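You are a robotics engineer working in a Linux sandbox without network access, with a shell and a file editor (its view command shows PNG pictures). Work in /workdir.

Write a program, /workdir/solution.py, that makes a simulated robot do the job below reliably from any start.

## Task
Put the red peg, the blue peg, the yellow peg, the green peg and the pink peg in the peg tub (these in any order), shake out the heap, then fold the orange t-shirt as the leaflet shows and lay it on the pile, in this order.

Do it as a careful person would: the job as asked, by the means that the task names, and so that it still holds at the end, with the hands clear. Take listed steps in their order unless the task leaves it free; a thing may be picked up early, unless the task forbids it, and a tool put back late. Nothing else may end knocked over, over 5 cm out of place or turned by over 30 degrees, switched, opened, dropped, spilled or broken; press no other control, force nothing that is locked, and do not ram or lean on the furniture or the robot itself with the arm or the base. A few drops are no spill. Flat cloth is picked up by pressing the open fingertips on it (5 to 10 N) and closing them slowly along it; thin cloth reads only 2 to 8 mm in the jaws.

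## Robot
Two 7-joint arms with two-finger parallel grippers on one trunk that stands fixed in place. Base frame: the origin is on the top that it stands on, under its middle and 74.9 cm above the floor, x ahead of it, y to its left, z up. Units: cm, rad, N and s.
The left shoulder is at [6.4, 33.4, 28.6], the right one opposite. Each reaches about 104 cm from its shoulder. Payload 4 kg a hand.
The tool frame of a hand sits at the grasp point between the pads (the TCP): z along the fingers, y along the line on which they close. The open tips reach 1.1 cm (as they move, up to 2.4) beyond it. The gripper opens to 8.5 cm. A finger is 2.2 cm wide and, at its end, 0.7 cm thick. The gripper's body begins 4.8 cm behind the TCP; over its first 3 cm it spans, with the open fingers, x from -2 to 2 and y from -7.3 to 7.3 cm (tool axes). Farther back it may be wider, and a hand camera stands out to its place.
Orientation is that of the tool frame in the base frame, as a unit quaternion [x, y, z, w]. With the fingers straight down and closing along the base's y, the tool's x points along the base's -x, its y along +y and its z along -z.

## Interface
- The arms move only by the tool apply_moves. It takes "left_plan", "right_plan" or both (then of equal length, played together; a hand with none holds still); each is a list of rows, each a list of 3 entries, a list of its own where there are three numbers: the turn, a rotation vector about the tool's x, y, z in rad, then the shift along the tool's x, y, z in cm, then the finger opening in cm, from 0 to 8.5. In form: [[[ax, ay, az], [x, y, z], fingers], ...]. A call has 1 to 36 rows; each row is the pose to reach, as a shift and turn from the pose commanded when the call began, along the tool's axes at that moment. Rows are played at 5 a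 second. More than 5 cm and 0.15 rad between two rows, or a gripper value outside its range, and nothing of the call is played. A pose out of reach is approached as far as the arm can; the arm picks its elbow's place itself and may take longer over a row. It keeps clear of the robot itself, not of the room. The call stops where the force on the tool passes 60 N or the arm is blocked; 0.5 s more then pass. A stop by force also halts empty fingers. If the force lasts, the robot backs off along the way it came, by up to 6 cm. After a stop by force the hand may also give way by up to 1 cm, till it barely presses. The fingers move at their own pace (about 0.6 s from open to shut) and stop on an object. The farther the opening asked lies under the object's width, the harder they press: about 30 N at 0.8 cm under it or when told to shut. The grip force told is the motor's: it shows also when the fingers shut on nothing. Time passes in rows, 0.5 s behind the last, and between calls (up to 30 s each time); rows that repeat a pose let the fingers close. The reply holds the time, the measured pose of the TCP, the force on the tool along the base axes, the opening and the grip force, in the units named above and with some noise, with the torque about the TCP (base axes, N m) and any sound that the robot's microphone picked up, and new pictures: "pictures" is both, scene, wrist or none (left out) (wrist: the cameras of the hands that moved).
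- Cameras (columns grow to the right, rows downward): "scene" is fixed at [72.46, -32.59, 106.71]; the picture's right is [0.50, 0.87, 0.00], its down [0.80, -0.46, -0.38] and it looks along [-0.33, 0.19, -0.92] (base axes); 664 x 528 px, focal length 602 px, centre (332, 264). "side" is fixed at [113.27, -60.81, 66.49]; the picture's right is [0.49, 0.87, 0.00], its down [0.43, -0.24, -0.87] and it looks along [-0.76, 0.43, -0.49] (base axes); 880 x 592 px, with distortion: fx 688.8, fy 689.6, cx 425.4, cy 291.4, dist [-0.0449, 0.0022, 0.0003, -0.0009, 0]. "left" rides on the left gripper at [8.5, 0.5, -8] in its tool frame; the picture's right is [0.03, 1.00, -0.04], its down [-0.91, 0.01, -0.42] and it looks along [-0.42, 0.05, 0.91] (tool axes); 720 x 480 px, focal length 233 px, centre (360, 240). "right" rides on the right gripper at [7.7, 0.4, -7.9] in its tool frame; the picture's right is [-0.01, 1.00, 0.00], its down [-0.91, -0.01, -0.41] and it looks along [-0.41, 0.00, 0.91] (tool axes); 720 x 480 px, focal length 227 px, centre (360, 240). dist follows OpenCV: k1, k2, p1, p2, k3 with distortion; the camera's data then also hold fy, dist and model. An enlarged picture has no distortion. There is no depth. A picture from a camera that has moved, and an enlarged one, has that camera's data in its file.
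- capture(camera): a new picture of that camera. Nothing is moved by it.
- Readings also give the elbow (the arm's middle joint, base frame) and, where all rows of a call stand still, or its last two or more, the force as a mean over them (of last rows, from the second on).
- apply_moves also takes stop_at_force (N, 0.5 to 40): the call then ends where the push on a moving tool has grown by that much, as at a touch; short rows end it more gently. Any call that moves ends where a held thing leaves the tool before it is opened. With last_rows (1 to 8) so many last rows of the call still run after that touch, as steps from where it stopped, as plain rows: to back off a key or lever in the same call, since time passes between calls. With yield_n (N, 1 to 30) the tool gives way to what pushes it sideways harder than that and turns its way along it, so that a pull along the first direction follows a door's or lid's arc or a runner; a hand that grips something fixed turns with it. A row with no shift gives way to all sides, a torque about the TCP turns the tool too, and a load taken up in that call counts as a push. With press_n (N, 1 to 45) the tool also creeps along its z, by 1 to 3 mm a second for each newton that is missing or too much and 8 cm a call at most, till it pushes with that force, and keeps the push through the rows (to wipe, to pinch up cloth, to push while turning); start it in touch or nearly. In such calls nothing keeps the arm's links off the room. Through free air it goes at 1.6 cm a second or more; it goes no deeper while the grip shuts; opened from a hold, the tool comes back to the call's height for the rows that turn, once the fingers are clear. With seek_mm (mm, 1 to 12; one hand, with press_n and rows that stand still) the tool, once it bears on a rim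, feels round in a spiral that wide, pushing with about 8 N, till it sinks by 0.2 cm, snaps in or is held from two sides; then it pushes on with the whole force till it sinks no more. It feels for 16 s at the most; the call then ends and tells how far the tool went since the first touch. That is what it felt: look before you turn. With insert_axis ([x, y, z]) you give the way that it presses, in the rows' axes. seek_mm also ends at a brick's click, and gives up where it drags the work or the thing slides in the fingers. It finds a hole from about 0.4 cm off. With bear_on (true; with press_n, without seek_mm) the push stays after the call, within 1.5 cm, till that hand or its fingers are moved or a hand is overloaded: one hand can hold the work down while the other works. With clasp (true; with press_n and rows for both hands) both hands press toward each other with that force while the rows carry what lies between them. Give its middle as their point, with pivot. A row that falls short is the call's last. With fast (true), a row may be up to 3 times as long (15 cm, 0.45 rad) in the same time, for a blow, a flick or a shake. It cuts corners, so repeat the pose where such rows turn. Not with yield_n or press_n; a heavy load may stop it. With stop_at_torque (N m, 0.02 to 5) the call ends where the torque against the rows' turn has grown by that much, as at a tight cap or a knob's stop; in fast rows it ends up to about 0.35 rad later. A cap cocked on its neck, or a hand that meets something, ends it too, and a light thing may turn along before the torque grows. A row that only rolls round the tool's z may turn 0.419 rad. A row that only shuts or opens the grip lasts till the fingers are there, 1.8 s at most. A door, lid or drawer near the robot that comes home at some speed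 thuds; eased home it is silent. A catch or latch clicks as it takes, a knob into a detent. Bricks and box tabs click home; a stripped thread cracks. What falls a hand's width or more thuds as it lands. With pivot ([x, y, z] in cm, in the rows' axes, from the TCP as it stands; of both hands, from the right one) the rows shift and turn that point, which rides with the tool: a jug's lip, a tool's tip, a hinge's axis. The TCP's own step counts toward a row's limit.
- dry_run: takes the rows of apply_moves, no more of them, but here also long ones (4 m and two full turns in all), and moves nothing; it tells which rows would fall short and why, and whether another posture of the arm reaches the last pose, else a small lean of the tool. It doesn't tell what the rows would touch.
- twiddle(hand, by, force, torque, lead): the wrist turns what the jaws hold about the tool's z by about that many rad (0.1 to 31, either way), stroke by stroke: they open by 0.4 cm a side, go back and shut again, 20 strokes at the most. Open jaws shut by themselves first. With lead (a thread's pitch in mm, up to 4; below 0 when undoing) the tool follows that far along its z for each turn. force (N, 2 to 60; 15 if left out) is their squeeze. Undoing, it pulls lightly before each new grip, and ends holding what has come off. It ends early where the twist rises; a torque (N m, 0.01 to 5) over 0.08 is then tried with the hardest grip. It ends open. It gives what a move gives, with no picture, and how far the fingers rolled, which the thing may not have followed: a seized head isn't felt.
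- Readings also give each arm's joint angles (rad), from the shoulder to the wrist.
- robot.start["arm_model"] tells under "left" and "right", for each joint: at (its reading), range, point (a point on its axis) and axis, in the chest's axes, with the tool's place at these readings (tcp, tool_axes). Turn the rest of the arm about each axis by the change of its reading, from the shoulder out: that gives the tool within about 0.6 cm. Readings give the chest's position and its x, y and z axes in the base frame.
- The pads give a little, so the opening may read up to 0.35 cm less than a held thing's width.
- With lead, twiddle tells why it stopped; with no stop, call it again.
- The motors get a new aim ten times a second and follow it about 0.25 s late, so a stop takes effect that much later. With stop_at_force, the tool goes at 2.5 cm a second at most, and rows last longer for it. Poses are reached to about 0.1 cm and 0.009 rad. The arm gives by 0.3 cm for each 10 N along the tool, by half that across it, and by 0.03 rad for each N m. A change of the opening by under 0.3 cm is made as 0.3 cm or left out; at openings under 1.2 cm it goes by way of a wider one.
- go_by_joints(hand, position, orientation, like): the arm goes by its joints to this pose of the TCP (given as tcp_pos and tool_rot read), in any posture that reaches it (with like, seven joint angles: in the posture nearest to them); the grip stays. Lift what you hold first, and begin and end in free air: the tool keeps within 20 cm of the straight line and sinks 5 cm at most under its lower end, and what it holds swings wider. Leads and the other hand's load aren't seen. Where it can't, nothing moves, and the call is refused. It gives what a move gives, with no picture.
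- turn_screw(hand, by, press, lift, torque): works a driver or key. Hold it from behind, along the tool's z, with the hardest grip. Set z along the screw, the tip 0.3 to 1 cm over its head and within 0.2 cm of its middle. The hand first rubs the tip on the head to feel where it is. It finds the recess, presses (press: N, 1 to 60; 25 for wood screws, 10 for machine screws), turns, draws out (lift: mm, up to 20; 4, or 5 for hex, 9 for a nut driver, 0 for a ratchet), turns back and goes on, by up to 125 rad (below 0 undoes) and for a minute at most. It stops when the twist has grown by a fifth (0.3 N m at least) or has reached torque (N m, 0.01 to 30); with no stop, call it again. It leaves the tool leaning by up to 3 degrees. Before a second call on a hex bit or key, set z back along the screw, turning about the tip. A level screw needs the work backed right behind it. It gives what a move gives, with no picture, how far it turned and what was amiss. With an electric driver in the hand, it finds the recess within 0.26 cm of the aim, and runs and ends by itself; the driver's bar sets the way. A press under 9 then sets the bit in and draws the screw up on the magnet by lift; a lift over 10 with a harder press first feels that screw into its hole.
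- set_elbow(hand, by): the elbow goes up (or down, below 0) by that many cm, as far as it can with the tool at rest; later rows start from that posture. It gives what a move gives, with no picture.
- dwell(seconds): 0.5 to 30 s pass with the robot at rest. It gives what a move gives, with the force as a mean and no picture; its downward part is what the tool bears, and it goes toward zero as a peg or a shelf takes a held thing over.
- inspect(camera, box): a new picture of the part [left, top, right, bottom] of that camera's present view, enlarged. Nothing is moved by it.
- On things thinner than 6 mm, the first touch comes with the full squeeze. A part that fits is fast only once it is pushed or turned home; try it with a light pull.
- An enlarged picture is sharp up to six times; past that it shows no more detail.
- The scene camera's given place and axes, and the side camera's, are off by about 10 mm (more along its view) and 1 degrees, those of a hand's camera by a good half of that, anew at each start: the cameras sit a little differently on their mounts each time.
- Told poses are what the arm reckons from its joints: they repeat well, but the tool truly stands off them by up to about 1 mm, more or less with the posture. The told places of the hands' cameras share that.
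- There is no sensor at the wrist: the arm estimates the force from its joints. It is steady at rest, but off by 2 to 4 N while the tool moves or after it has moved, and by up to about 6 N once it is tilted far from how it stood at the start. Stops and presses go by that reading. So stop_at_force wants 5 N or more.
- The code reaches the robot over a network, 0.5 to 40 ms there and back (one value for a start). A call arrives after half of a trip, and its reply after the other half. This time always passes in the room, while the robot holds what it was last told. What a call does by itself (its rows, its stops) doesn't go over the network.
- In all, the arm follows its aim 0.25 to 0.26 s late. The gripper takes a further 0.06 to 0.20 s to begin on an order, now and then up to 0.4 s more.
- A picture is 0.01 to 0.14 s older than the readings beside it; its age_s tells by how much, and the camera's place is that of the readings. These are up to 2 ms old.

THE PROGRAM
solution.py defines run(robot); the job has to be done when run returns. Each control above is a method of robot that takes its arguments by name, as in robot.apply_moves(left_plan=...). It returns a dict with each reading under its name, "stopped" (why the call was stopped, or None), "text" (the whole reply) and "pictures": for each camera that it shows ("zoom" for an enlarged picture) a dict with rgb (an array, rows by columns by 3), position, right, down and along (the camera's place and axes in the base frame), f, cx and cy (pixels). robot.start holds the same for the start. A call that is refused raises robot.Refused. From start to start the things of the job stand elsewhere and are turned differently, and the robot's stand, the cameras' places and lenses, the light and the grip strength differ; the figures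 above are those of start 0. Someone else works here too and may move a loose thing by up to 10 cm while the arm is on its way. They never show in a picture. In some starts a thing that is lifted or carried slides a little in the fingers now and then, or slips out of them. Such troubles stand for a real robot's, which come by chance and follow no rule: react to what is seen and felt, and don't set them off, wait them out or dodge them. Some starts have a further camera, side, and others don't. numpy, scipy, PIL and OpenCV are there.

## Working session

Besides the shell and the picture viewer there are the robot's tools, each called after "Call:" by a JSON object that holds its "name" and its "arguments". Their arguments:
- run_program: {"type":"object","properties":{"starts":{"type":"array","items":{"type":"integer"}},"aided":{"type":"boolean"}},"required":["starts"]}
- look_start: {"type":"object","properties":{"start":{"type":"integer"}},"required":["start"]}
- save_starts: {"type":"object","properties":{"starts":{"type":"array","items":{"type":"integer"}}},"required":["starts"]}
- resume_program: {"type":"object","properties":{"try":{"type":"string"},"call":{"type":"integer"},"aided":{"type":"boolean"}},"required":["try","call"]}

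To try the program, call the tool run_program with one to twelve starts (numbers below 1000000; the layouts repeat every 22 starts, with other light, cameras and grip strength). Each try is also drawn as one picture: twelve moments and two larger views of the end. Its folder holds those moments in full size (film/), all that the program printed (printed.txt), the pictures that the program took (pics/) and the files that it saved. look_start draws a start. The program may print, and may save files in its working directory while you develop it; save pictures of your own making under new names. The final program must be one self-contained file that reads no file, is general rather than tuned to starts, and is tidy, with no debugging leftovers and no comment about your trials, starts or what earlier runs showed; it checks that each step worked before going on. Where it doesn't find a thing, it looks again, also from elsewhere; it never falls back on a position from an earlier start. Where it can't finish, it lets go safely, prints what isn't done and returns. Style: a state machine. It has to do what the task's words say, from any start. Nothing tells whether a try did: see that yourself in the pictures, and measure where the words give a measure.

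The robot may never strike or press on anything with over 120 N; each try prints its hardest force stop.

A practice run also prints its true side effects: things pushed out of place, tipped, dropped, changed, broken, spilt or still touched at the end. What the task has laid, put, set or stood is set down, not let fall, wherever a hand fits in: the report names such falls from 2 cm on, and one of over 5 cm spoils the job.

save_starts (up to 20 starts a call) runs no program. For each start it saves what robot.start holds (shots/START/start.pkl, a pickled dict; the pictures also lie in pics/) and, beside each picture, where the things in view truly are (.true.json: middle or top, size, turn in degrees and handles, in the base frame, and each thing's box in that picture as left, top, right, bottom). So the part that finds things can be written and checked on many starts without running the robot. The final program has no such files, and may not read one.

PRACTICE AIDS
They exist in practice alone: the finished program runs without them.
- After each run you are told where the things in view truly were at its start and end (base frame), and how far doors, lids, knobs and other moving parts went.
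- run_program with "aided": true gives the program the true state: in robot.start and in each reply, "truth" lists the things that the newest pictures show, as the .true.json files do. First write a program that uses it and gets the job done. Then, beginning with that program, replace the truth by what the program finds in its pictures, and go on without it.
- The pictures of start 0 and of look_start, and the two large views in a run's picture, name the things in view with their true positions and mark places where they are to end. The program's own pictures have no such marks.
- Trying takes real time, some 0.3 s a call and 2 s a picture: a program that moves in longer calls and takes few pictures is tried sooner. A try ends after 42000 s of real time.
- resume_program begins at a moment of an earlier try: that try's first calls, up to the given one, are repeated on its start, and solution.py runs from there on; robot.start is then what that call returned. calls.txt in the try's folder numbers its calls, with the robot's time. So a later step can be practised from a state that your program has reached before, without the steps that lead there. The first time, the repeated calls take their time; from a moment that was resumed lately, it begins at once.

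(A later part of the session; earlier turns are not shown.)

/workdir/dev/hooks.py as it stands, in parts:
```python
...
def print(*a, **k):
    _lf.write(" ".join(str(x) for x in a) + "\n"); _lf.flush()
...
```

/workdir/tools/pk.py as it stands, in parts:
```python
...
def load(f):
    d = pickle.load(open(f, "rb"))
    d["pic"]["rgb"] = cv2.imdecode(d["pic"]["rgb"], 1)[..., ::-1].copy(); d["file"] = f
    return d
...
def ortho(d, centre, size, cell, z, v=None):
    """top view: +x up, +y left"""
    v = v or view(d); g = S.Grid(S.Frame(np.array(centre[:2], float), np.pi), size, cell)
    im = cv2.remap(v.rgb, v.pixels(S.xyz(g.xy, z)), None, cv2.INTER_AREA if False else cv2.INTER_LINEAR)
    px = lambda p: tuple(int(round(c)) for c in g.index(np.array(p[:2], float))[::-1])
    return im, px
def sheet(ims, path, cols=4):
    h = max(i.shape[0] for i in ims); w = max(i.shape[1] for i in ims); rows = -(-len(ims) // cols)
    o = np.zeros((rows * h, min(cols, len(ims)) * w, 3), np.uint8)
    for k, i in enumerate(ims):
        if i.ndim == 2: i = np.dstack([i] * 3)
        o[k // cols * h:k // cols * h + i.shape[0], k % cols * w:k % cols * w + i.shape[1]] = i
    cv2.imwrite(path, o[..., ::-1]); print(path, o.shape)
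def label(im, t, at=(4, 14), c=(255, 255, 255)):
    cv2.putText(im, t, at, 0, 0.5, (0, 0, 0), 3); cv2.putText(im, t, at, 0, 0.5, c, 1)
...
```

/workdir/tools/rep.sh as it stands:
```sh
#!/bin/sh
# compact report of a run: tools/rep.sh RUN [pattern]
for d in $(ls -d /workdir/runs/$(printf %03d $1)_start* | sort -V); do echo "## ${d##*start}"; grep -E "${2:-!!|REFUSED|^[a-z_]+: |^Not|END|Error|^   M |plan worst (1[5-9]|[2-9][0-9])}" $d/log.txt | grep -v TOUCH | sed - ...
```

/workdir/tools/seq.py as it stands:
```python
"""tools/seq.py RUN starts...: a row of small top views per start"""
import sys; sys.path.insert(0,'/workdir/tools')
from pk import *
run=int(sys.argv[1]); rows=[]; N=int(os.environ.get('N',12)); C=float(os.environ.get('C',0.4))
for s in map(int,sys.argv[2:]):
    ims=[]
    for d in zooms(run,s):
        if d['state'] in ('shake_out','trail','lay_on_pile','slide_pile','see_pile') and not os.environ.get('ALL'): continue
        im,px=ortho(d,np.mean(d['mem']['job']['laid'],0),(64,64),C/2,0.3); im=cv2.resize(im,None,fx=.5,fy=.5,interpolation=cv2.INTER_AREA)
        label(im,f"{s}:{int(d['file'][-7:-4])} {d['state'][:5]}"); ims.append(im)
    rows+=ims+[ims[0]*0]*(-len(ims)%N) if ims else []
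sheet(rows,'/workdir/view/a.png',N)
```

```bash
cd /workdir && W=200 tools/rep.sh 27 '^   M |^[a-z_]+: |^Not|END|Error|== (lay_by|shake_out|fold_|fetch|lay_on|return)' | cut -c1-190 | awk '{printf "%s\n",$0}' | head -330
```

```text
## 0
== shake_out t=157.6 c102
M c140 judge hem=27.4 all=70.2 hem_off=0.9 cuffs_off=7.8 body=1 sleeves=0.679 area=1234 sun=0 fold=41.6 move=8.89 at [45.0, -27.0] 25 open 0.82
== lay_by_sleeves t=233.6 c140
M c153 judge hem=29.7 all=72.9 hem_off=0.501 cuffs_off=6.33 body=1 sleeves=0.5 area=1180 sun=0 fold=6.38 move=10 at [51.0, 3.0] 291 open 0.8
== lay_by_sleeves t=260.6 c153
M c165 judge hem=29.9 all=72.1 hem_off=0.825 cuffs_off=2.61 body=1 sleeves=0.714 area=1203 sun=0 fold=6.36 move=9.8 at [52.0, 8.0] 285 open 0.81
== lay_by_sleeves t=285.5 c165
M c177 judge hem=27.8 all=74.2 hem_off=1.1 cuffs_off=4.52 body=1 sleeves=0.607 area=1162 sun=0 fold=5.76 move=9.88 at [52.0, 6.0] 285 open 0.79
== lay_by_hem t=309.8 c177
M c190 judge hem=26.6 all=91.9 hem_off=0.612 cuffs_off=4.12 body=1 sleeves=0.821 area=1387 sun=0 fold=25.6 move=8.95 at [52.0, -33.0] 71 open 0.91
== lay_by_sleeves t=340.3 c190
M c203 judge hem=24.5 all=84.5 hem_off=0.672 cuffs_off=4.92 body=1 sleeves=0.929 area=1251 sun=0 fold=6.41 move=9.72 at [51.0, 7.0] 289 open 0.84
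== lay_by_sleeves t=367.4 c203
M c215 judge hem=25.1 all=93.1 hem_off=1.12 cuffs_off=1.33 body=1 sleeves=1 area=1310 sun=0 fold=6.29 move=9.72 at [51.0, 7.0] 287 open 0.88
== fold_sides t=390.8 c215
== fold_hem t=419.4 c230
M c233 fold_hem length=42.9 width=16 most=17.3 off=-0.128 at [51.0, 7.0] 287 open 0.44
M c242 check_packet length=23.2 width=16.8 most=17.4 at [60.0, -22.0] 287 open 0.25
== fetch_pile t=440.3 c242
== lay_on_pile t=459.6 c250
check_pile: a move fell short
recover: a move fell short
M c269 check_packet length=27.6 width=20.4 most=21.5 at [81.0, 0.0] 314 open 0.29
== shake_out t=497.7 c269
shake_out: a move fell short
M c281 check_packet length=28.5 width=19.3 most=20.2 at [81.0, -0.0] 315 open 0.29
== shake_out t=516.8 c281
shake_out: a move fell short
M c294 check_packet length=28.3 width=19.6 most=21.2 at [81.0, 2.0] 320 open 0.3
== shake_out t=532.1 c294
shake_out: what was held left the fingers
M c308 check_packet length=17.1 width=5.4 most=8.89 at [79.0, 13.0] 341 open 0.27
== shake_out t=554.0 c308
shake_out: a move fell short
recover: a move fell short
recover: a move was stopped: stopped in row 3 (left hand): the force on the tool passed its limit at 83 N (the readings are from after the stop); the commanded pose is now the measured one
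M c328 check_packet length=18.9 width=15.7 most=21.1 at [53.0, -11.0] 340 open 0.2
== fetch_pile t=586.8 c328
fetch_pile: the pile is not to be seen
M c342 check_packet length=18 width=15.6 most=21.2 at [54.0, -12.0] 341 open 0.2
== shake_out t=604.0 c342
Not done: fold the t-shirt; lay it on the pile
END t=610.8 real=4256 cpu=34
## 3
== shake_out t=143.4 c94
M c131 judge hem=22.3 all=70.4 hem_off=2.83 cuffs_off=29.1 body=0.742 sleeves=0 area=877 sun=0 fold=19.7 move=9.86 at [68.0, -28.0] 101 open 0.59
== lay_by_hem t=215.7 c131
judge: a move fell short
recover: a move fell short
M c149 judge hem=26.2 all=106 hem_off=1.73 cuffs_off=4.38 body=1 sleeves=0.857 area=1352 sun=0 fold=12.1 move=9.83 at [51.0, -33.0] 82 open 0.89
== fold_sides t=251.2 c149
== fold_hem t=281.6 c166
M c169 fold_hem length=42.6 width=16.8 most=17.2 off=0.584 at [51.0, -33.0] 82 open 0.47
M c179 check_packet length=22.7 width=16.6 most=16.9 at [55.0, -2.0] 83 open 0.25
== fetch_pile t=305.9 c179
fetch_pile: the arms can't get there
M c188 check_packet length=22.7 width=16.6 most=16.9 at [55.0, -2.0] 83 open 0.25
== fetch_pile t=319.7 c188
fetch_pile: the arms can't get there
M c197 check_packet length=22.6 width=16.5 most=16.9 at [55.0, -2.0] 83 open 0.25
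== fetch_pile t=333.1 c197
fetch_pile: the arms can't get there
M c206 check_packet length=22.7 width=16.6 most=16.9 at [55.0, -2.0] 83 open 0.25
== fetch_pile t=346.4 c206
fetch_pile: the arms can't get there
M c215 check_packet length=22.8 width=16.6 most=16.9 at [56.0, -2.0] 83 open 0.25
== fetch_pile t=359.8 c215
fetch_pile: the arms can't get there
M c224 check_packet length=22.6 width=16.5 most=16.9 at [56.0, -2.0] 83 open 0.25
== fetch_pile t=373.2 c224
fetch_pile: the arms can't get there
M c233 check_packet length=22.7 width=16.6 most=16.9 at [55.0, -2.0] 83 open 0.25
== fetch_pile t=387.0 c233
fetch_pile: the arms can't get there
M c242 check_packet length=22.6 width=16.5 most=17 at [55.0, -2.0] 83 open 0.25
== fetch_pile t=400.9 c242
fetch_pile: the arms can't get there
M c251 check_packet length=22.7 width=16.5 most=16.9 at [55.0, -2.0] 83 open 0.25
== fetch_pile t=415.5 c251
fetch_pile: the arms can't get there
M c260 check_packet length=22.6 width=16.6 most=16.9 at [56.0, -2.0] 83 open 0.25
== fetch_pile t=430.2 c260
fetch_pile: the arms can't get there
M c269 check_packet length=22.7 width=16.6 most=16.9 at [55.0, -2.0] 83 open 0.25
== fetch_pile t=443.6 c269
fetch_pile: the arms can't get there
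M c278 check_packet length=22.7 width=16.6 most=16.9 at [55.0, -2.0] 83 open 0.25
== fetch_pile t=457.1 c278
fetch_pile: the arms can't get there
M c287 check_packet length=22.6 width=16.6 most=16.9 at [55.0, -2.0] 83 open 0.25
== fetch_pile t=471.1 c287
fetch_pile: the arms can't get there
Not done: fold the t-shirt; lay it on the pile
END t=482.2 real=2033 cpu=38
## 4
== shake_out t=144.4 c93
M c133 judge hem=0.00829 all=63.8 hem_off=30.5 cuffs_off=2.21 body=0.507 sleeves=1 area=888 sun=0 fold=99.1 move=8.36 at [78.0, 10.0] 217 open 0.63
== lay_by_sleeves t=225.0 c133
M c145 judge hem=1.67 all=87.8 hem_off=3.88 cuffs_off=1.51 body=0.958 sleeves=0.821 area=1249 sun=0 fold=7.66 move=8.36 at [71.0, -20.0] 168 open 0.86
== lay_by_sleeves t=249.5 c145
M c157 judge hem=28.7 all=70.6 hem_off=0.793 cuffs_off=7.57 body=1 sleeves=0.714 area=1222 sun=0 fold=32.8 move=8.37 at [68.0, -17.0] 172 open 0.83
== lay_by_sleeves t=275.1 c157
M c169 judge hem=29.6 all=76.4 hem_off=0.569 cuffs_off=6.52 body=1 sleeves=0.643 area=1192 sun=0.0469 fold=43.5 move=8.36 at [68.0, -17.0] 175 open 0.81
== lay_by_hem t=300.3 c169
M c182 judge hem=23.8 all=98.5 hem_off=1.21 cuffs_off=4.8 body=1 sleeves=0.75 area=1329 sun=0.0938 fold=13.7 move=8.36 at [70.0, 6.0] 238 open 0.91
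== lay_by_sleeves t=327.6 c182
M c194 judge hem=21.7 all=87.9 hem_off=1.71 cuffs_off=3.87 body=1 sleeves=1 area=1283 sun=0 fold=7.57 move=8.36 at [72.0, -18.0] 171 open 0.88
== fold_sides t=353.7 c194
fold_sides: a move fell short
M c222 judge hem=14.7 all=53.1 hem_off=11.3 cuffs_off=18.1 body=0.7 sleeves=0 area=830 sun=0 fold=6.19 move=8.36 at [72.0, -18.0] 172 open 0.57
== lay_by_hem t=408.8 c222
M c234 judge hem=15.2 all=60 hem_off=9.62 cuffs_off=16.7 body=0.769 sleeves=0 area=957 sun=0.0156 fold=13.7 move=8.36 at [71.0, 4.0] 237 open 0.66
== lay_by_hem t=434.4 c234
M c246 judge hem=18.7 all=64.2 hem_off=7.81 cuffs_off=17.3 body=0.81 sleeves=0 area=1003 sun=0.0469 fold=13.7 move=8.36 at [72.0, 4.0] 239 open 0.69
== lay_by_hem t=460.7 c246
M c260 judge hem=11.4 all=46.5 hem_off=6.49 cuffs_off=15.1 body=0.858 sleeves=0 area=993 sun=0.0156 fold=36.8 move=10.1 at [45.0, -28.0] 56 open 0.68
== shake_out t=493.2 c260
M c299 judge hem=9.86e-07 all=56 hem_off=31.6 cuffs_off=1.61 body=0.53 sleeves=0.786 area=883 sun=0 fold=207 move=10.4 at [50.0, 17.0] 291 open 0.62
== lay_by_sleeves t=562.9 c299
M c312 judge hem=27.1 all=72.3 hem_off=1.45 cuffs_off=5.08 body=1 sleeves=0.571 area=1056 sun=0 fold=7.4 move=11.2 at [50.0, 2.0] 277 open 0.73
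== lay_by_sleeves t=589.6 c312
lay_by_sleeves: a move was stopped: stopped in row 16 (left hand): the arm was blocked; the commanded pose is now the measured one
M c320 judge hem=24.7 all=67.8 hem_off=2.22 cuffs_off=5.39 body=0.999 sleeves=0.536 area=1038 sun=0 fold=8.7 move=11.2 at [50.0, 2.0] 276 open 0.73
== lay_by_sleeves t=608.2 c320
lay_by_sleeves: a move fell short
recover: a move fell short
M c329 judge hem=28.3 all=71.6 hem_off=1.38 cuffs_off=5.04 body=1 sleeves=0.571 area=1050 sun=0 fold=7.51 move=11.2 at [49.0, 2.0] 277 open 0.73
== lay_by_hem t=627.2 c329
lay_by_hem: a move fell short
M c337 judge hem=24.3 all=67.7 hem_off=2.49 cuffs_off=5.57 body=0.999 sleeves=0.536 area=1038 sun=0 fold=8.56 move=11.2 at [50.0, 2.0] 276 open 0.73
== lay_by_sleeves t=646.2 c337
lay_by_sleeves: a move was stopped: stopped in row 16 (left hand): the arm was blocked; the commanded pose is now the measured one
M c345 judge hem=26.6 all=71.8 hem_off=1.44 cuffs_off=5.21 body=1 sleeves=0.571 area=1051 sun=0 fold=8.67 move=11.2 at [50.0, 2.0] 277 open 0.73
Not done: fold the t-shirt; lay it on the pile
END t=669.4 real=4659 cpu=37
## 5
== shake_out t=167.4 c104
M c141 judge hem=11.5 all=39.7 hem_off=9.41 cuffs_off=25.3 body=0.714 sleeves=0 area=773 sun=0 fold=346 move=13.5 at [58.0, -21.0] 47 open 0.53
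== lay_by_hem t=237.7 c141
M c157 judge hem=25.6 all=97.8 hem_off=1.29 cuffs_off=2.52 body=1 sleeves=1 area=1364 sun=20.4 fold=11.9 move=9.88 at [75.0, -19.0] 159 open 0.91
== lay_by_hem t=267.9 c157
M c169 judge hem=2.3 all=71.6 hem_off=9.34 cuffs_off=4.05 body=0.973 sleeves=0.893 area=1397 sun=0 fold=13.6 move=9.89 at [51.0, -34.0] 86 open 0.83
== lay_by_sleeves t=294.7 c169
M c181 judge hem=29.1 all=75.5 hem_off=1.29 cuffs_off=5.66 body=1 sleeves=0.571 area=1132 sun=0 fold=22 move=9.88 at [73.0, -12.0] 176 open 0.75
== lay_by_sleeves t=322.0 c181
M c195 judge hem=27.9 all=70.3 hem_off=1.85 cuffs_off=4.68 body=1 sleeves=0.714 area=1163 sun=0 fold=20.9 move=9.88 at [73.0, -11.0] 179 open 0.77
== lay_by_sleeves t=349.0 c195
M c206 judge hem=24.9 all=69.9 hem_off=2 cuffs_off=3.4 body=1 sleeves=1 area=1175 sun=0 fold=22.3 move=9.88 at [74.0, -10.0] 183 open 0.77
== lay_by_hem t=372.8 c206
M c218 judge hem=20.9 all=89.6 hem_off=1.29 cuffs_off=4.86 body=1 sleeves=0.643 area=1364 sun=0 fold=10.3 move=9.89 at [54.0, -33.0] 89 open 0.89
== lay_by_sleeves t=397.9 c218
M c234 judge hem=25.2 all=105 hem_off=1.4 cuffs_off=1.01 body=1 sleeves=1 area=1390 sun=0 fold=6.72 move=9.88 at [77.0, -9.0] 180 open 0.93
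== fold_sides t=427.3 c234
== fold_hem t=458.1 c251
M c254 fold_hem length=44.3 width=14.9 most=15.6 off=-0.459 at [77.0, -9.0] 180 open 0.42
M c263 check_packet length=22.2 width=15.3 most=15.8 at [45.0, -8.0] 178 open 0.22
== fetch_pile t=477.8 c263
== lay_on_pile t=497.8 c272
M c285 check_pile length=22.8 width=18 dv=-1.54 du=-0.0562 turn=-9.4 at [45.0, -8.0] 178 open 0.26
== return_pile t=522.7 c285
END t=544.8 real=3823 cpu=32
## 6
take_peg: a move fell short
take_peg: a move fell short
take_peg: a move fell short
== shake_out t=193.6 c118
M c159 judge hem=2.15 all=61.1 hem_off=31.4 cuffs_off=4.46 body=0.685 sleeves=1 area=1071 sun=24.3 fold=273 move=10.2 at [73.0, -31.0] 122 open 0.73
== lay_by_sleeves t=262.5 c159
M c170 judge hem=18.2 all=62.1 hem_off=5.31 cuffs_off=4.3 body=0.987 sleeves=0.821 area=1172 sun=17.8 fold=31.3 move=10.2 at [69.0, -9.0] 183 open 0.78
== lay_by_hem t=285.2 c170
M c182 judge hem=0.000457 all=71.1 hem_off=5.67 cuffs_off=3.4 body=0.888 sleeves=0.857 area=1187 sun=0 fold=20.8 move=10.2 at [45.0, -39.0] 80 open 0.79
== lay_by_sleeves t=312.9 c182
M c194 judge hem=25.2 all=67.6 hem_off=2.38 cuffs_off=3.9 body=1 sleeves=0.571 area=1092 sun=0 fold=31.7 move=10.2 at [68.0, -9.0] 179 open 0.74
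== lay_by_sleeves t=340.9 c194
M c206 judge hem=21.4 all=67 hem_off=1.76 cuffs_off=4.96 body=1 sleeves=0.679 area=1120 sun=0 fold=23.8 move=10.2 at [69.0, -7.0] 185 open 0.76
== lay_by_sleeves t=366.2 c206
M c217 judge hem=27.1 all=66.7 hem_off=2.43 cuffs_off=4.9 body=1 sleeves=0.714 area=1105 sun=0 fold=28.2 move=10.2 at [69.0, -9.0] 178 open 0.74
== lay_by_hem t=389.8 c217
M c231 judge hem=19.1 all=92.7 hem_off=2.1 cuffs_off=5.15 body=1 sleeves=0.786 area=1345 sun=0 fold=40.7 move=10.2 at [53.0, -39.0] 98 open 0.89
== lay_by_sleeves t=419.1 c231
M c243 judge hem=25.2 all=104 hem_off=1.74 cuffs_off=4.32 body=1 sleeves=1 area=1336 sun=0 fold=7.46 move=10.2 at [73.0, -7.0] 185 open 0.89
== fold_sides t=444.8 c243
== fold_hem t=472.4 c258
M c262 fold_hem length=43.8 width=16.9 most=17.9 off=0.41 at [73.0, -7.0] 185 open 0.47
M c271 check_packet length=21.6 width=17.8 most=18.6 at [41.0, -9.0] 181 open 0.24
== fetch_pile t=493.8 c271
== lay_on_pile t=515.0 c280
M c293 check_pile length=21 width=19.4 dv=-1.09 du=0.181 turn=0.0427 at [41.0, -9.0] 182 open 0.27
== return_pile t=542.4 c293
END t=564.9 real=3987 cpu=32
## 7
== shake_out t=142.0 c94
M c131 judge hem=4.73 all=65.9 hem_off=25.5 cuffs_off=4.96 body=0.681 sleeves=0.964 area=1031 sun=20.5 fold=44.3 move=12.1 at [81.0, -14.0] 175 open 0.71
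== lay_by_sleeves t=210.7 c131
M c143 judge hem=0.0161 all=77.3 hem_off=5.52 cuffs_off=1.79 body=0.909 sleeves=0.821 area=1208 sun=21.5 fold=11.9 move=12.1 at [77.0, -20.0] 178 open 0.81
== lay_by_sleeves t=236.1 c143
M c155 judge hem=20.7 all=65.7 hem_off=3.14 cuffs_off=6.08 body=0.996 sleeves=0.607 area=1176 sun=9.03 fold=29.1 move=12.1 at [72.0, -19.0] 175 open 0.79
== lay_by_hem t=260.6 c155
M c167 judge hem=0.0267 all=73.9 hem_off=4.15 cuffs_off=3.88 body=0.932 sleeves=0.75 area=1226 sun=0 fold=26.6 move=11.8 at [47.0, -40.0] 70 open 0.82
== lay_by_sleeves t=286.5 c167
lay_by_sleeves: a move fell short
M c177 judge hem=0.00822 all=67.8 hem_off=4.37 cuffs_off=4.08 body=0.93 sleeves=0.75 area=1219 sun=0 fold=23.6 move=11.8 at [47.0, -40.0] 71 open 0.82
== lay_by_sleeves t=310.2 c177
M c192 judge hem=24.8 all=78.1 hem_off=1.78 cuffs_off=3.38 body=1 sleeves=0.714 area=1150 sun=0 fold=8.64 move=13.4 at [52.0, -1.0] 282 open 0.78
== lay_by_sleeves t=345.6 c192
lay_by_sleeves: a move was stopped: stopped in row 17 (left hand): the arm was blocked (hand on something outside); the commanded pose is now the measured one
M c202 judge hem=27.7 all=80.5 hem_off=1.87 cuffs_off=2.96 body=1 sleeves=0.821 area=1157 sun=0 fold=8.75 move=13.4 at [52.0, -1.0] 282 open 0.78
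== lay_by_hem t=365.1 c202
M c215 judge hem=25.2 all=102 hem_off=1.67 cuffs_off=3.87 body=1 sleeves=0.643 area=1348 sun=0 fold=23 move=11.8 at [53.0, -40.0] 88 open 0.9
== lay_by_sleeves t=398.1 c215
M c230 judge hem=22.1 all=104 hem_off=0.783 cuffs_off=1.23 body=1 sleeves=1 area=1323 sun=0 fold=21.2 move=13.4 at [52.0, -0.0] 284 open 0.88
== lay_by_sleeves t=431.3 c230
M c246 judge hem=29.6 all=108 hem_off=0.444 cuffs_off=3.4 body=1 sleeves=1 area=1360 sun=0 fold=9.36 move=13 at [50.0, 1.0] 281 open 0.92
== fold_sides t=462.4 c246
== fold_hem t=492.4 c261
M c264 fold_hem length=43 width=15.1 most=15.9 off=-0.188 at [50.0, 1.0] 281 open 0.43
M c273 check_packet length=22.2 width=15.6 most=15.9 at [56.0, -30.0] 284 open 0.23
== fetch_pile t=512.9 c273
== lay_on_pile t=530.8 c281
check_pile: a move fell short
recover: a move fell short
M c301 check_packet length=24.3 width=22.7 most=26.4 at [92.0, -16.0] 286 open 0.29
== shake_out t=574.9 c301
shake_out: the arms can't get there
M c311 check_packet length=24.2 width=22.9 most=26.6 at [92.0, -15.0] 286 open 0.29
== shake_out t=584.2 c311
shake_out: the arms can't get there
M c321 check_packet length=24.3 width=22.9 most=26.5 at [92.0, -16.0] 286 open 0.29
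== shake_out t=594.5 c321
shake_out: the arms can't get there
M c331 check_packet length=24.3 width=23 most=26.6 at [92.0, -15.0] 286 open 0.29
== shake_out t=604.3 c331
shake_out: the arms can't get there
M c341 check_packet length=24.2 width=23 most=26.6 at [92.0, -15.0] 286 open 0.29
== shake_out t=615.0 c341
Not done: fold the t-shirt; lay it on the pile
END t=621.2 real=4330 cpu=36
## 8
== shake_out t=140.6 c92
M c130 judge hem=2.55e-12 all=46.4 hem_off=30.2 cuffs_off=3.56 body=0.434 sleeves=0.714 area=791 sun=0 fold=60.9 move=9.42 at [25.0, -14.0] 41 open 0.54
== lay_by_sleeves t=216.5 c130
M c142 judge hem=26.6 all=75.2 hem_off=1.5 cuffs_off=5.54 body=1 sleeves=0.5 area=1079 sun=40.9 fold=11.8 move=10.1 at [50.0, 8.0] 286 open 0.71
== lay_by_hem t=242.0 c142
M c156 judge hem=0.227 all=77.9 hem_off=4.02 cuffs_off=1.27 body=0.949 sleeves=1 area=1241 sun=0 fold=15.6 move=9.46 at [57.0, -31.0] 92 open 0.82
== lay_by_sleeves t=272.5 c156
lay_by_sleeves: a move fell short
M c172 judge hem=24.7 all=58.6 hem_off=1.52 cuffs_off=4.87 body=0.948 sleeves=0.464 area=986 sun=0 fold=8.19 move=10.2 at [52.0, 8.0] 282 open 0.68
== lay_by_sleeves t=315.7 c172
M c184 judge hem=29.6 all=75.8 hem_off=1.02 cuffs_off=4.16 body=1 sleeves=0.857 area=1153 sun=0 fold=7.07 move=10 at [49.0, 9.0] 290 open 0.77
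== lay_by_sleeves t=340.0 c184
M c195 judge hem=29.6 all=79.6 hem_off=0.805 cuffs_off=2.7 body=1 sleeves=1 area=1186 sun=0 fold=8.1 move=9.87 at [48.0, 10.0] 292 open 0.8
== lay_by_hem t=363.5 c195
M c207 judge hem=26.2 all=97.3 hem_off=0.522 cuffs_off=7.22 body=1 sleeves=0.321 area=1322 sun=0 fold=16.4 move=9.53 at [50.0, 19.0] 275 open 0.87
== lay_by_sleeves t=388.1 c207
M c219 judge hem=25.4 all=102 hem_off=0.945 cuffs_off=4.97 body=1 sleeves=0.964 area=1321 sun=0 fold=11.6 move=9.84 at [50.0, 13.0] 290 open 0.87
== lay_by_sleeves t=412.8 c219
M c231 judge hem=29.2 all=109 hem_off=0.56 cuffs_off=2.86 body=1 sleeves=1 area=1351 sun=0 fold=6.47 move=9.77 at [48.0, 12.0] 292 open 0.89
== fold_sides t=437.5 c231
== fold_hem t=469.1 c248
M c251 fold_hem length=43.4 width=15.6 most=16.2 off=-0.677 at [48.0, 12.0] 292 open 0.44
M c260 check_packet length=22.1 width=15.9 most=16.6 at [58.0, -17.0] 292 open 0.23
== fetch_pile t=493.8 c260
== lay_on_pile t=512.5 c268
M c281 check_pile length=24.4 width=17.3 dv=-0.975 du=-1.8 turn=3.17 at [58.0, -17.0] 292 open 0.26
== return_pile t=537.8 c281
END t=561.6 real=4333 cpu=32
## 9
== shake_out t=148.0 c101
M c139 judge hem=26.7 all=74.5 hem_off=1.56 cuffs_off=5.96 body=0.995 sleeves=0.321 area=1112 sun=0 fold=76.9 move=7.65 at [43.0, -25.0] 47 open 0.78
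== lay_by_sleeves t=218.2 c139
M c152 judge hem=27.2 all=65.3 hem_off=0.72 cuffs_off=8.78 body=0.971 sleeves=0 area=1027 sun=0 fold=7.26 move=8.36 at [47.0, 4.0] 291 open 0.71
== lay_by_sleeves t=243.0 c152
M c164 judge hem=26.7 all=72 hem_off=0.274 cuffs_off=5.35 body=1 sleeves=0.464 area=1054 sun=0 fold=6.66 move=8.22 at [46.0, 5.0] 290 open 0.72
== lay_by_sleeves t=267.9 c164
lay_by_sleeves: a move fell short
M c178 judge hem=4.12e-65 all=25.3 hem_off=29.8 cuffs_off=22.3 body=0.178 sleeves=0 area=328 sun=0 fold=192 move=9.64 at [81.0, 26.0] 221 open 0.23
== shake_out t=300.3 c178
M c215 judge hem=2.71e-07 all=44.9 hem_off=25.3 cuffs_off=8.65 body=0.414 sleeves=0 area=744 sun=10.8 fold=128 move=9.64 at [84.0, -3.0] 176 open 0.52
== shake_out t=368.0 c215
M c252 judge hem=1.71e-10 all=45.9 hem_off=26.8 cuffs_off=9.04 body=0.388 sleeves=0 area=753 sun=0 fold=181 move=9.47 at [70.0, 14.0] 262 open 0.52
== shake_out t=434.0 c252
M c289 judge hem=24.5 all=75.9 hem_off=3.41 cuffs_off=7.36 body=0.999 sleeves=0.464 area=1135 sun=30.5 fold=53.6 move=7.65 at [41.0, -23.0] 50 open 0.77
== lay_by_hem t=498.8 c289
lay_by_hem: what was held left the fingers
M c304 judge hem=2.94 all=64.8 hem_off=12.2 cuffs_off=7.7 body=0.914 sleeves=0.75 area=1184 sun=57.4 fold=70 move=7.65 at [44.0, -34.0] 60 open 0.8
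== shake_out t=526.1 c304
M c341 judge hem=2.19e-10 all=56.6 hem_off=32.6 cuffs_off=2.58 body=0.46 sleeves=0.5 area=805 sun=0 fold=55 move=8.85 at [68.0, 14.0] 257 open 0.56
== lay_by_sleeves t=591.6 c341
M c354 judge hem=23.6 all=69 hem_off=2.18 cuffs_off=3.77 body=1 sleeves=0.714 area=1131 sun=0 fold=7.32 move=8.8 at [54.0, 5.0] 277 open 0.78
== lay_by_sleeves t=618.5 c354
lay_by_sleeves: a move was stopped: stopped in row 16 (left hand): the arm was blocked; the commanded pose is now the measured one
M c362 judge hem=22.9 all=69.1 hem_off=2.19 cuffs_off=3.81 body=1 sleeves=0.714 area=1136 sun=0 fold=7.43 move=8.8 at [54.0, 5.0] 277 open 0.78
== lay_by_sleeves t=639.9 c362
lay_by_sleeves: a move was stopped: stopped in row 16 (left hand): the arm was blocked; the commanded pose is now the measured one
M c370 judge hem=26.8 all=75.2 hem_off=2.04 cuffs_off=3.64 body=1 sleeves=0.714 area=1144 sun=0 fold=7.3 move=8.8 at [53.0, 5.0] 277 open 0.78
== lay_by_hem t=661.9 c370
M c383 judge hem=13.3 all=87.5 hem_off=3.95 cuffs_off=4.82 body=0.98 sleeves=0.5 area=1262 sun=0 fold=12.9 move=7.65 at [51.0, -31.0] 93 open 0.85
== lay_by_sleeves t=691.7 c383
M c395 judge hem=27.6 all=89.9 hem_off=0.58 cuffs_off=4.61 body=1 sleeves=0.429 area=1251 sun=0 fold=10.7 move=7.93 at [44.0, 9.0] 296 open 0.85
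== lay_by_sleeves t=720.6 c395
lay_by_sleeves: what was held left the fingers
M c407 judge hem=25 all=77.7 hem_off=0.97 cuffs_off=10.4 body=1 sleeves=0 area=1161 sun=0 fold=62.6 move=8.03 at [46.0, 9.0] 301 open 0.78
Not done: shake out the heap; fold the t-shirt; lay it on the pile
END t=749.6 real=5342 cpu=38
## 10
== shake_out t=150.5 c95
M c132 judge hem=4.69 all=67.7 hem_off=30.1 cuffs_off=3.74 body=0.708 sleeves=1 area=1088 sun=40.9 fold=134 move=11.6 at [68.0, -25.0] 118 open 0.74
== lay_by_sleeves t=223.1 c132
M c145 judge hem=11.8 all=89.2 hem_off=2.45 cuffs_off=2.51 body=0.991 sleeves=1 area=1289 sun=37.9 fold=10.2 move=11.1 at [48.0, -23.0] 88 open 0.86
== lay_by_hem t=248.9 c145
M c159 judge hem=1.87 all=70.4 hem_off=3.22 cuffs_off=2.37 body=0.971 sleeves=0.893 area=1262 sun=0 fold=15.7 move=11.1 at [51.0, -30.0] 86 open 0.83
== lay_by_sleeves t=278.8 c159
M c171 judge hem=27.6 all=75.6 hem_off=0.749 cuffs_off=3.41 body=1 sleeves=0.5 area=1086 sun=0 fold=12 move=11.1 at [49.0, -21.0] 88 open 0.72
== lay_by_sleeves t=305.0 c171
M c183 judge hem=29.6 all=77.1 hem_off=0.4 cuffs_off=4 body=1 sleeves=0.714 area=1122 sun=0 fold=9.13 move=11.1 at [51.0, -22.0] 92 open 0.75
== lay_by_sleeves t=329.1 c183
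M c195 judge hem=28.7 all=75.3 hem_off=0.32 cuffs_off=4.47 body=1 sleeves=0.714 area=1132 sun=0 fold=25.1 move=11.2 at [51.0, -20.0] 92 open 0.75
== lay_by_hem t=352.9 c195
M c209 judge hem=27.8 all=102 hem_off=0.868 cuffs_off=4.83 body=1 sleeves=0.786 area=1342 sun=0 fold=42.4 move=11.1 at [50.0, -28.0] 77 open 0.88
== lay_by_sleeves t=380.0 c209
M c221 judge hem=28.5 all=110 hem_off=0.628 cuffs_off=2.59 body=1 sleeves=1 area=1367 sun=0 fold=9.9 move=11.1 at [50.0, -25.0] 90 open 0.9
== fold_sides t=404.2 c221
== fold_hem t=432.2 c236
M c240 fold_hem length=43.8 width=17.1 most=17.5 off=0.615 at [50.0, -25.0] 90 open 0.47
M c249 check_packet length=21.6 width=16.9 most=17.8 at [49.0, 6.0] 90 open 0.24
== fetch_pile t=455.8 c249
== lay_on_pile t=472.9 c257
M c270 check_pile length=22.6 width=18.4 dv=-0.0546 du=-0.815 turn=0.99 at [49.0, 6.0] 90 open 0.27
== return_pile t=500.2 c270
```

```bash
cd /workdir && N=12 python3 tools/seq.py 27 8 9 10 13 21 17
```

```text
/workdir/view/a.png (1760, 1920, 3)
```

View /workdir/view/a.png

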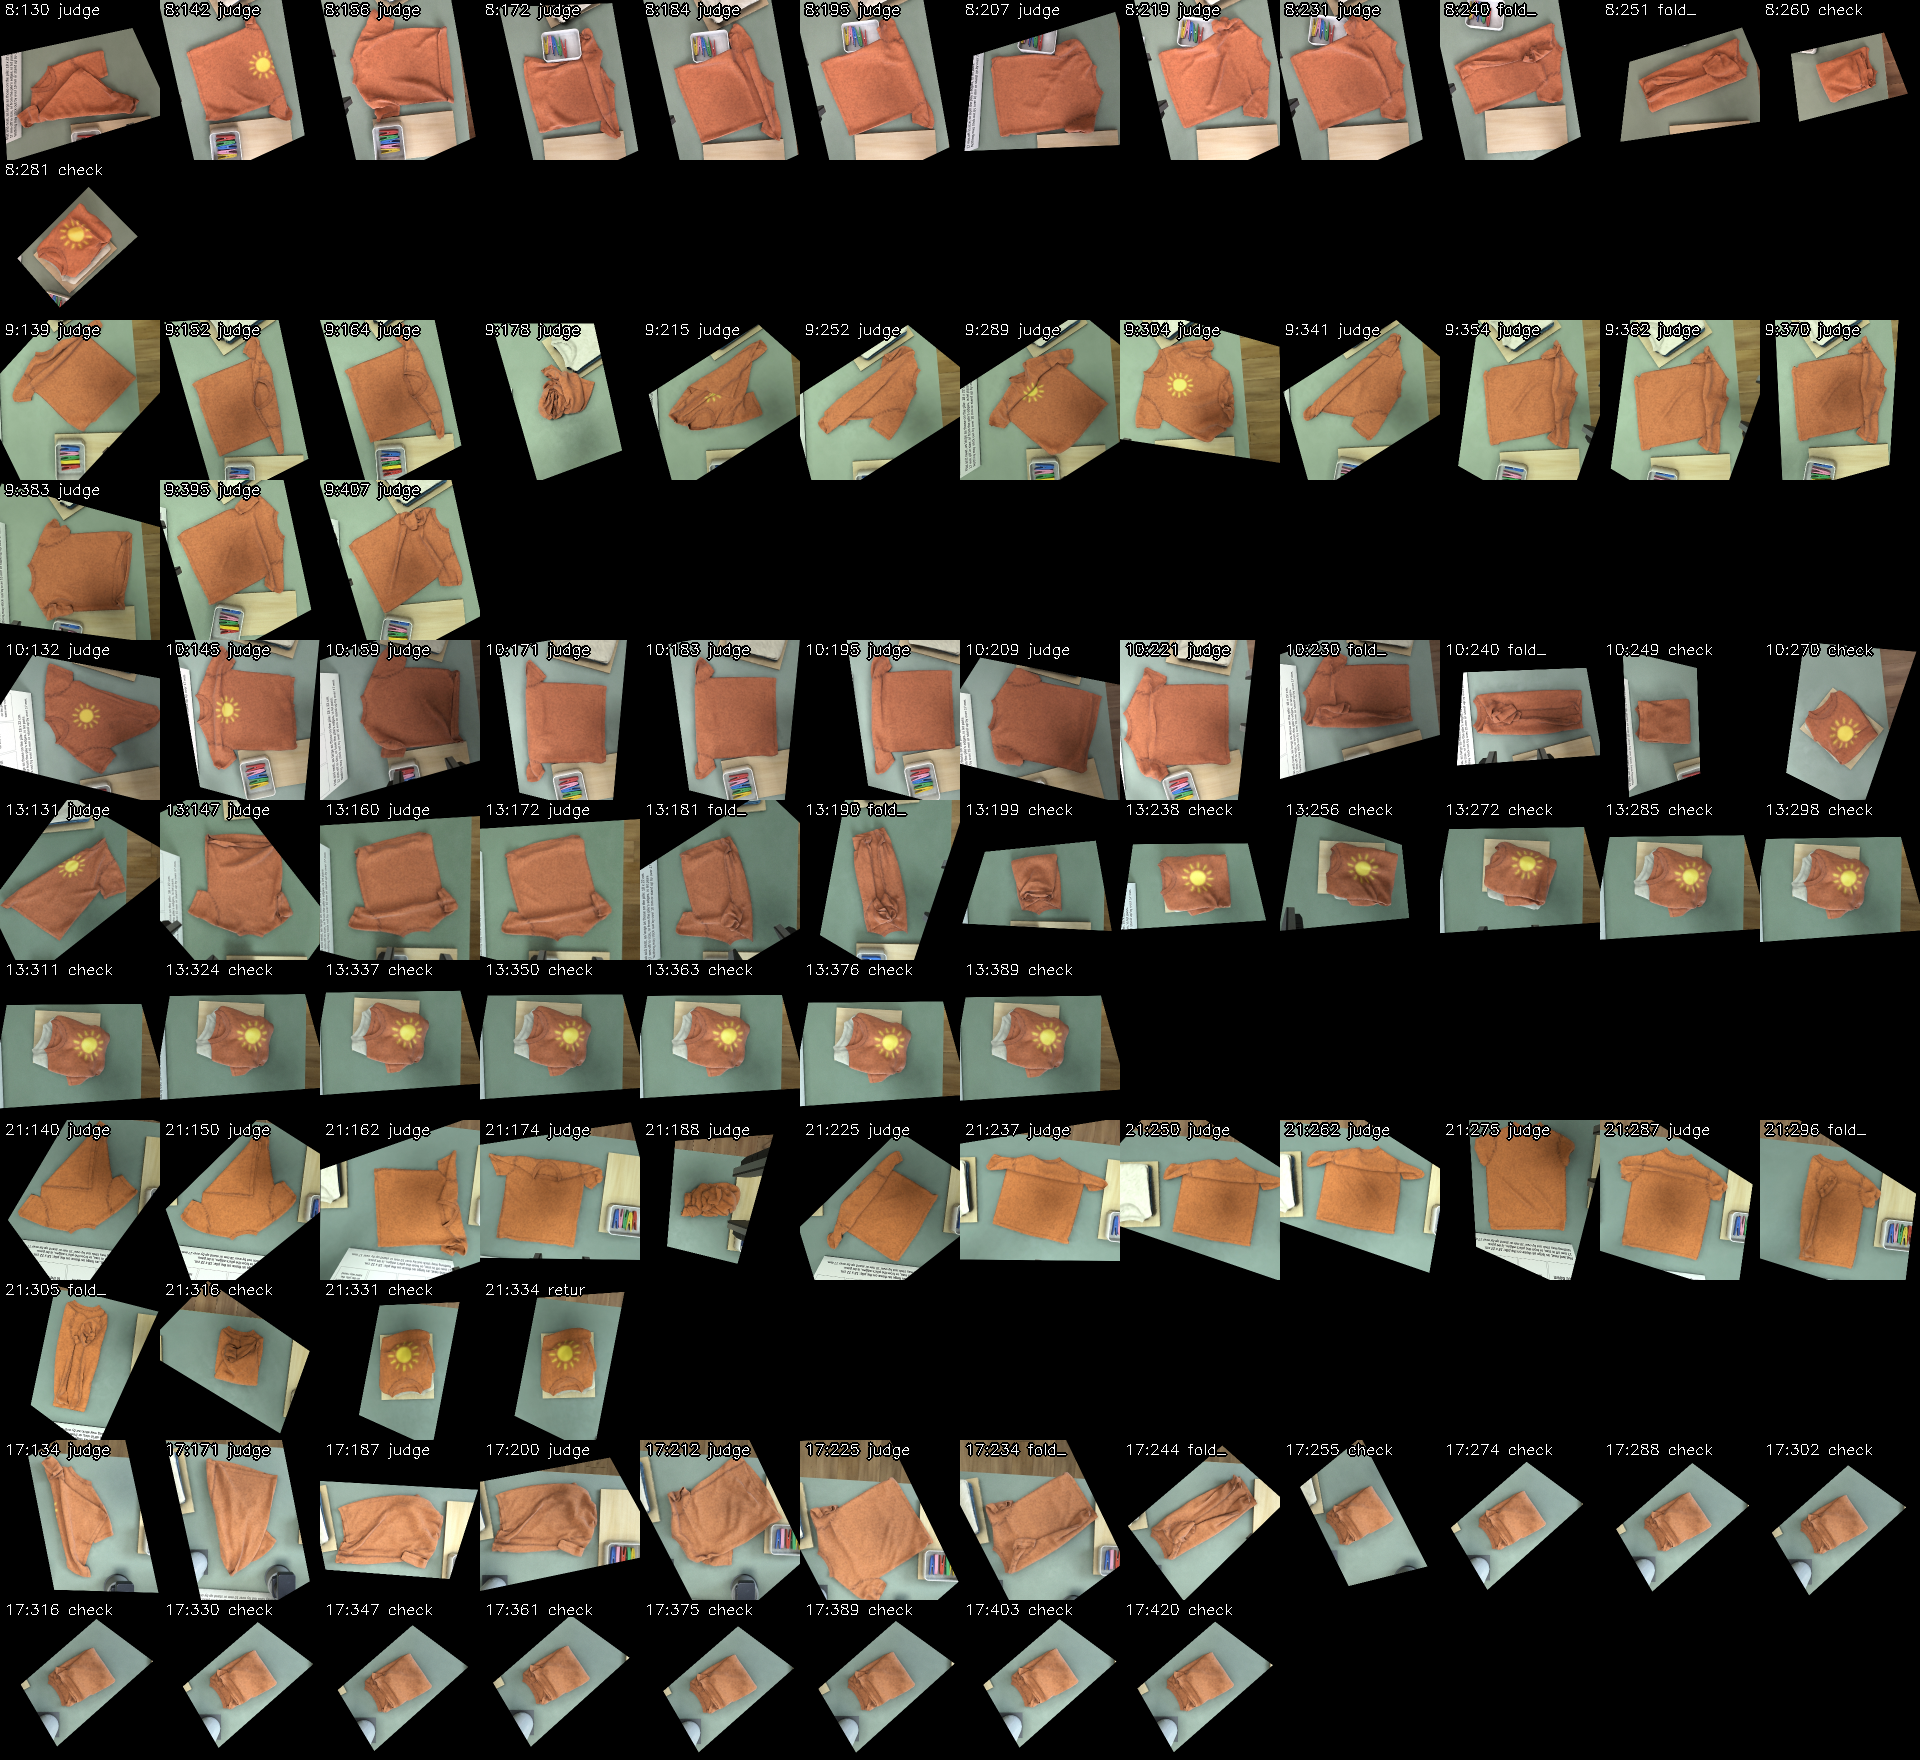

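```bash
cd /workdir && cat > tools/pick.py <<'EOF'
"""tools/pick.py RUN start:call ... -> larger top views"""
import sys; sys.path.insert(0,'/workdir/tools')
from pk import *
run=int(sys.argv[1]); ims=[]; C=float(os.environ.get('C',0.125)); Z=float(os.environ.get('Z',56))
for a in sys.argv[2:]:
    p=list(map(int,a.split(':'))); r,s,c=([run]+p)[-3:]
    d=load(f"/workdir/runs/{r:03d}_start{s}/p{c:03d}.pkl"); t=d['truth'].get('orange t-shirt')
    im,px=ortho(d,t['centre'] if t else np.mean(d['mem']['job']['laid'],0),(Z,Z),C,t['centre'][2] if t else 0.3)
    label(im,f"{a} {d['state']} "+(f"open {t['lies_open']} top {t['top_z']-d['mem']['room']['table']:.1f}" if t else '')); ims.append(im)
sheet(ims,'/workdir/view/a.png',int(os.environ.get('N',4)))
EOF
python3 tools/pick.py 27 3:149 3:169 3:179 10:221 10:230 10:240 10:249 10:270 5:285 6:293 8:281 21:334; python3 - <<'EOF'
import sys; sys.path.insert(0,'/workdir/tools')
from pk import *
d=load('/workdir/runs/027_start10/p270.pkl')
for k,v in d['truth'].items(): print(k,v)
EOF
```

```text
/workdir/view/a.png (1344, 1792, 3)
red peg {'name': 'red peg', 'centre': [28.1, -4.8, 1.8], 'size': [7.4, 1.9, 1.2], 'yaw': 109.0, 'tilt': 0, 'foot_top_z': [1.2, 2.4], 'call': 270}
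peg tub inside {'name': 'peg tub inside', 'top': [24.7, -5.7, 1.2], 'size': [13.2, 10.2], 'yaw': 18.0, 'call': 270}
blue peg {'name': 'blue peg', 'centre': [24.8, -5.6, 1.8], 'size': [7.4, 1.9, 1.2], 'yaw': -71.0, 'tilt': 0, 'foot_top_z': [1.2, 2.4], 'call': 270}
yellow peg {'name': 'yellow peg', 'centre': [21.5, -6.7, 1.8], 'size': [7.4, 1.9, 1.2], 'yaw': 110.0, 'tilt': 0, 'foot_top_z': [1.2, 2.4], 'call': 270}
green peg {'name': 'green peg', 'centre': [23.2, -6.5, 1.8], 'size': [7.4, 1.9, 1.2], 'yaw': 106.0, 'tilt': 0, 'foot_top_z': [1.2, 2.4], 'call': 270}
pink peg {'name': 'pink peg', 'centre': [26.2, -4.8, 1.8], 'size': [7.4, 1.9, 1.2], 'yaw': 112.0, 'tilt': 0, 'foot_top_z': [1.2, 2.4], 'call': 270}
orange t-shirt {'name': 'orange t-shirt', 'centre': [67.3, -15.1, 6.5], 'corners': [[70.9, -2.0, 5.5], [55.5, -14.7, 7.2], [65.6, -27.2, 7.2], [81.2, -14.1, 5.7]], 'top_z': 9.2, 'own_corners': [[68.8, -7.2, 5.1], [77.9, -14.6, 5.5], [72.3, -16.6, 6.0], [69.9, -9.1, 6.8]], 'lies_open': 0.27, 'neck': [76.1, -8.2, 5.1], 'call': 270}
folding leaflet {'name': 'folding leaflet', 'centre': [43.8, 28.2, 13.2], 'size': [42.0, 19.3, 26.5], 'yaw': 5.0, 'tilt': 0, 'foot_top_z': [-0.1, 26.4], 'call': 270}
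peg board {'name': 'peg board', 'centre': [27.9, -15.3, 0.4], 'size': [17.0, 32.0, 0.9], 'yaw': 14.0, 'tilt': 0, 'foot_top_z': [-0.1, 0.8], 'call': 267}
peg tub {'name': 'peg tub', 'centre': [24.7, -5.7, 2.6], 'size': [14.0, 11.0, 3.6], 'yaw': 18.0, 'tilt': 0, 'foot_top_z': [0.8, 4.4], 'call': 267}
folded cream t-shirt {'name': 'folded cream t-shirt', 'centre': [67.9, -13.7, 3.9], 'size': [18.9, 22.9, 2.1], 'yaw': -50.0, 'tilt': 0, 'foot_top_z': [2.9, 5.0], 'call': 270}
folded blue t-shirt {'name': 'folded blue t-shirt', 'centre': [68.6, -14.9, 1.8], 'size': [18.9, 22.9, 2.1], 'yaw': -52.0, 'tilt': 0, 'foot_top_z': [0.6, 3.0], 'call': 270}
pile board {'name': 'pile board', 'centre': [67.6, -15.0, 0.4], 'size': [21.0, 26.0, 0.9], 'yaw': -39.0, 'tilt': 0, 'foot_top_z': [-0.1, 0.8], 'call': 270}
```

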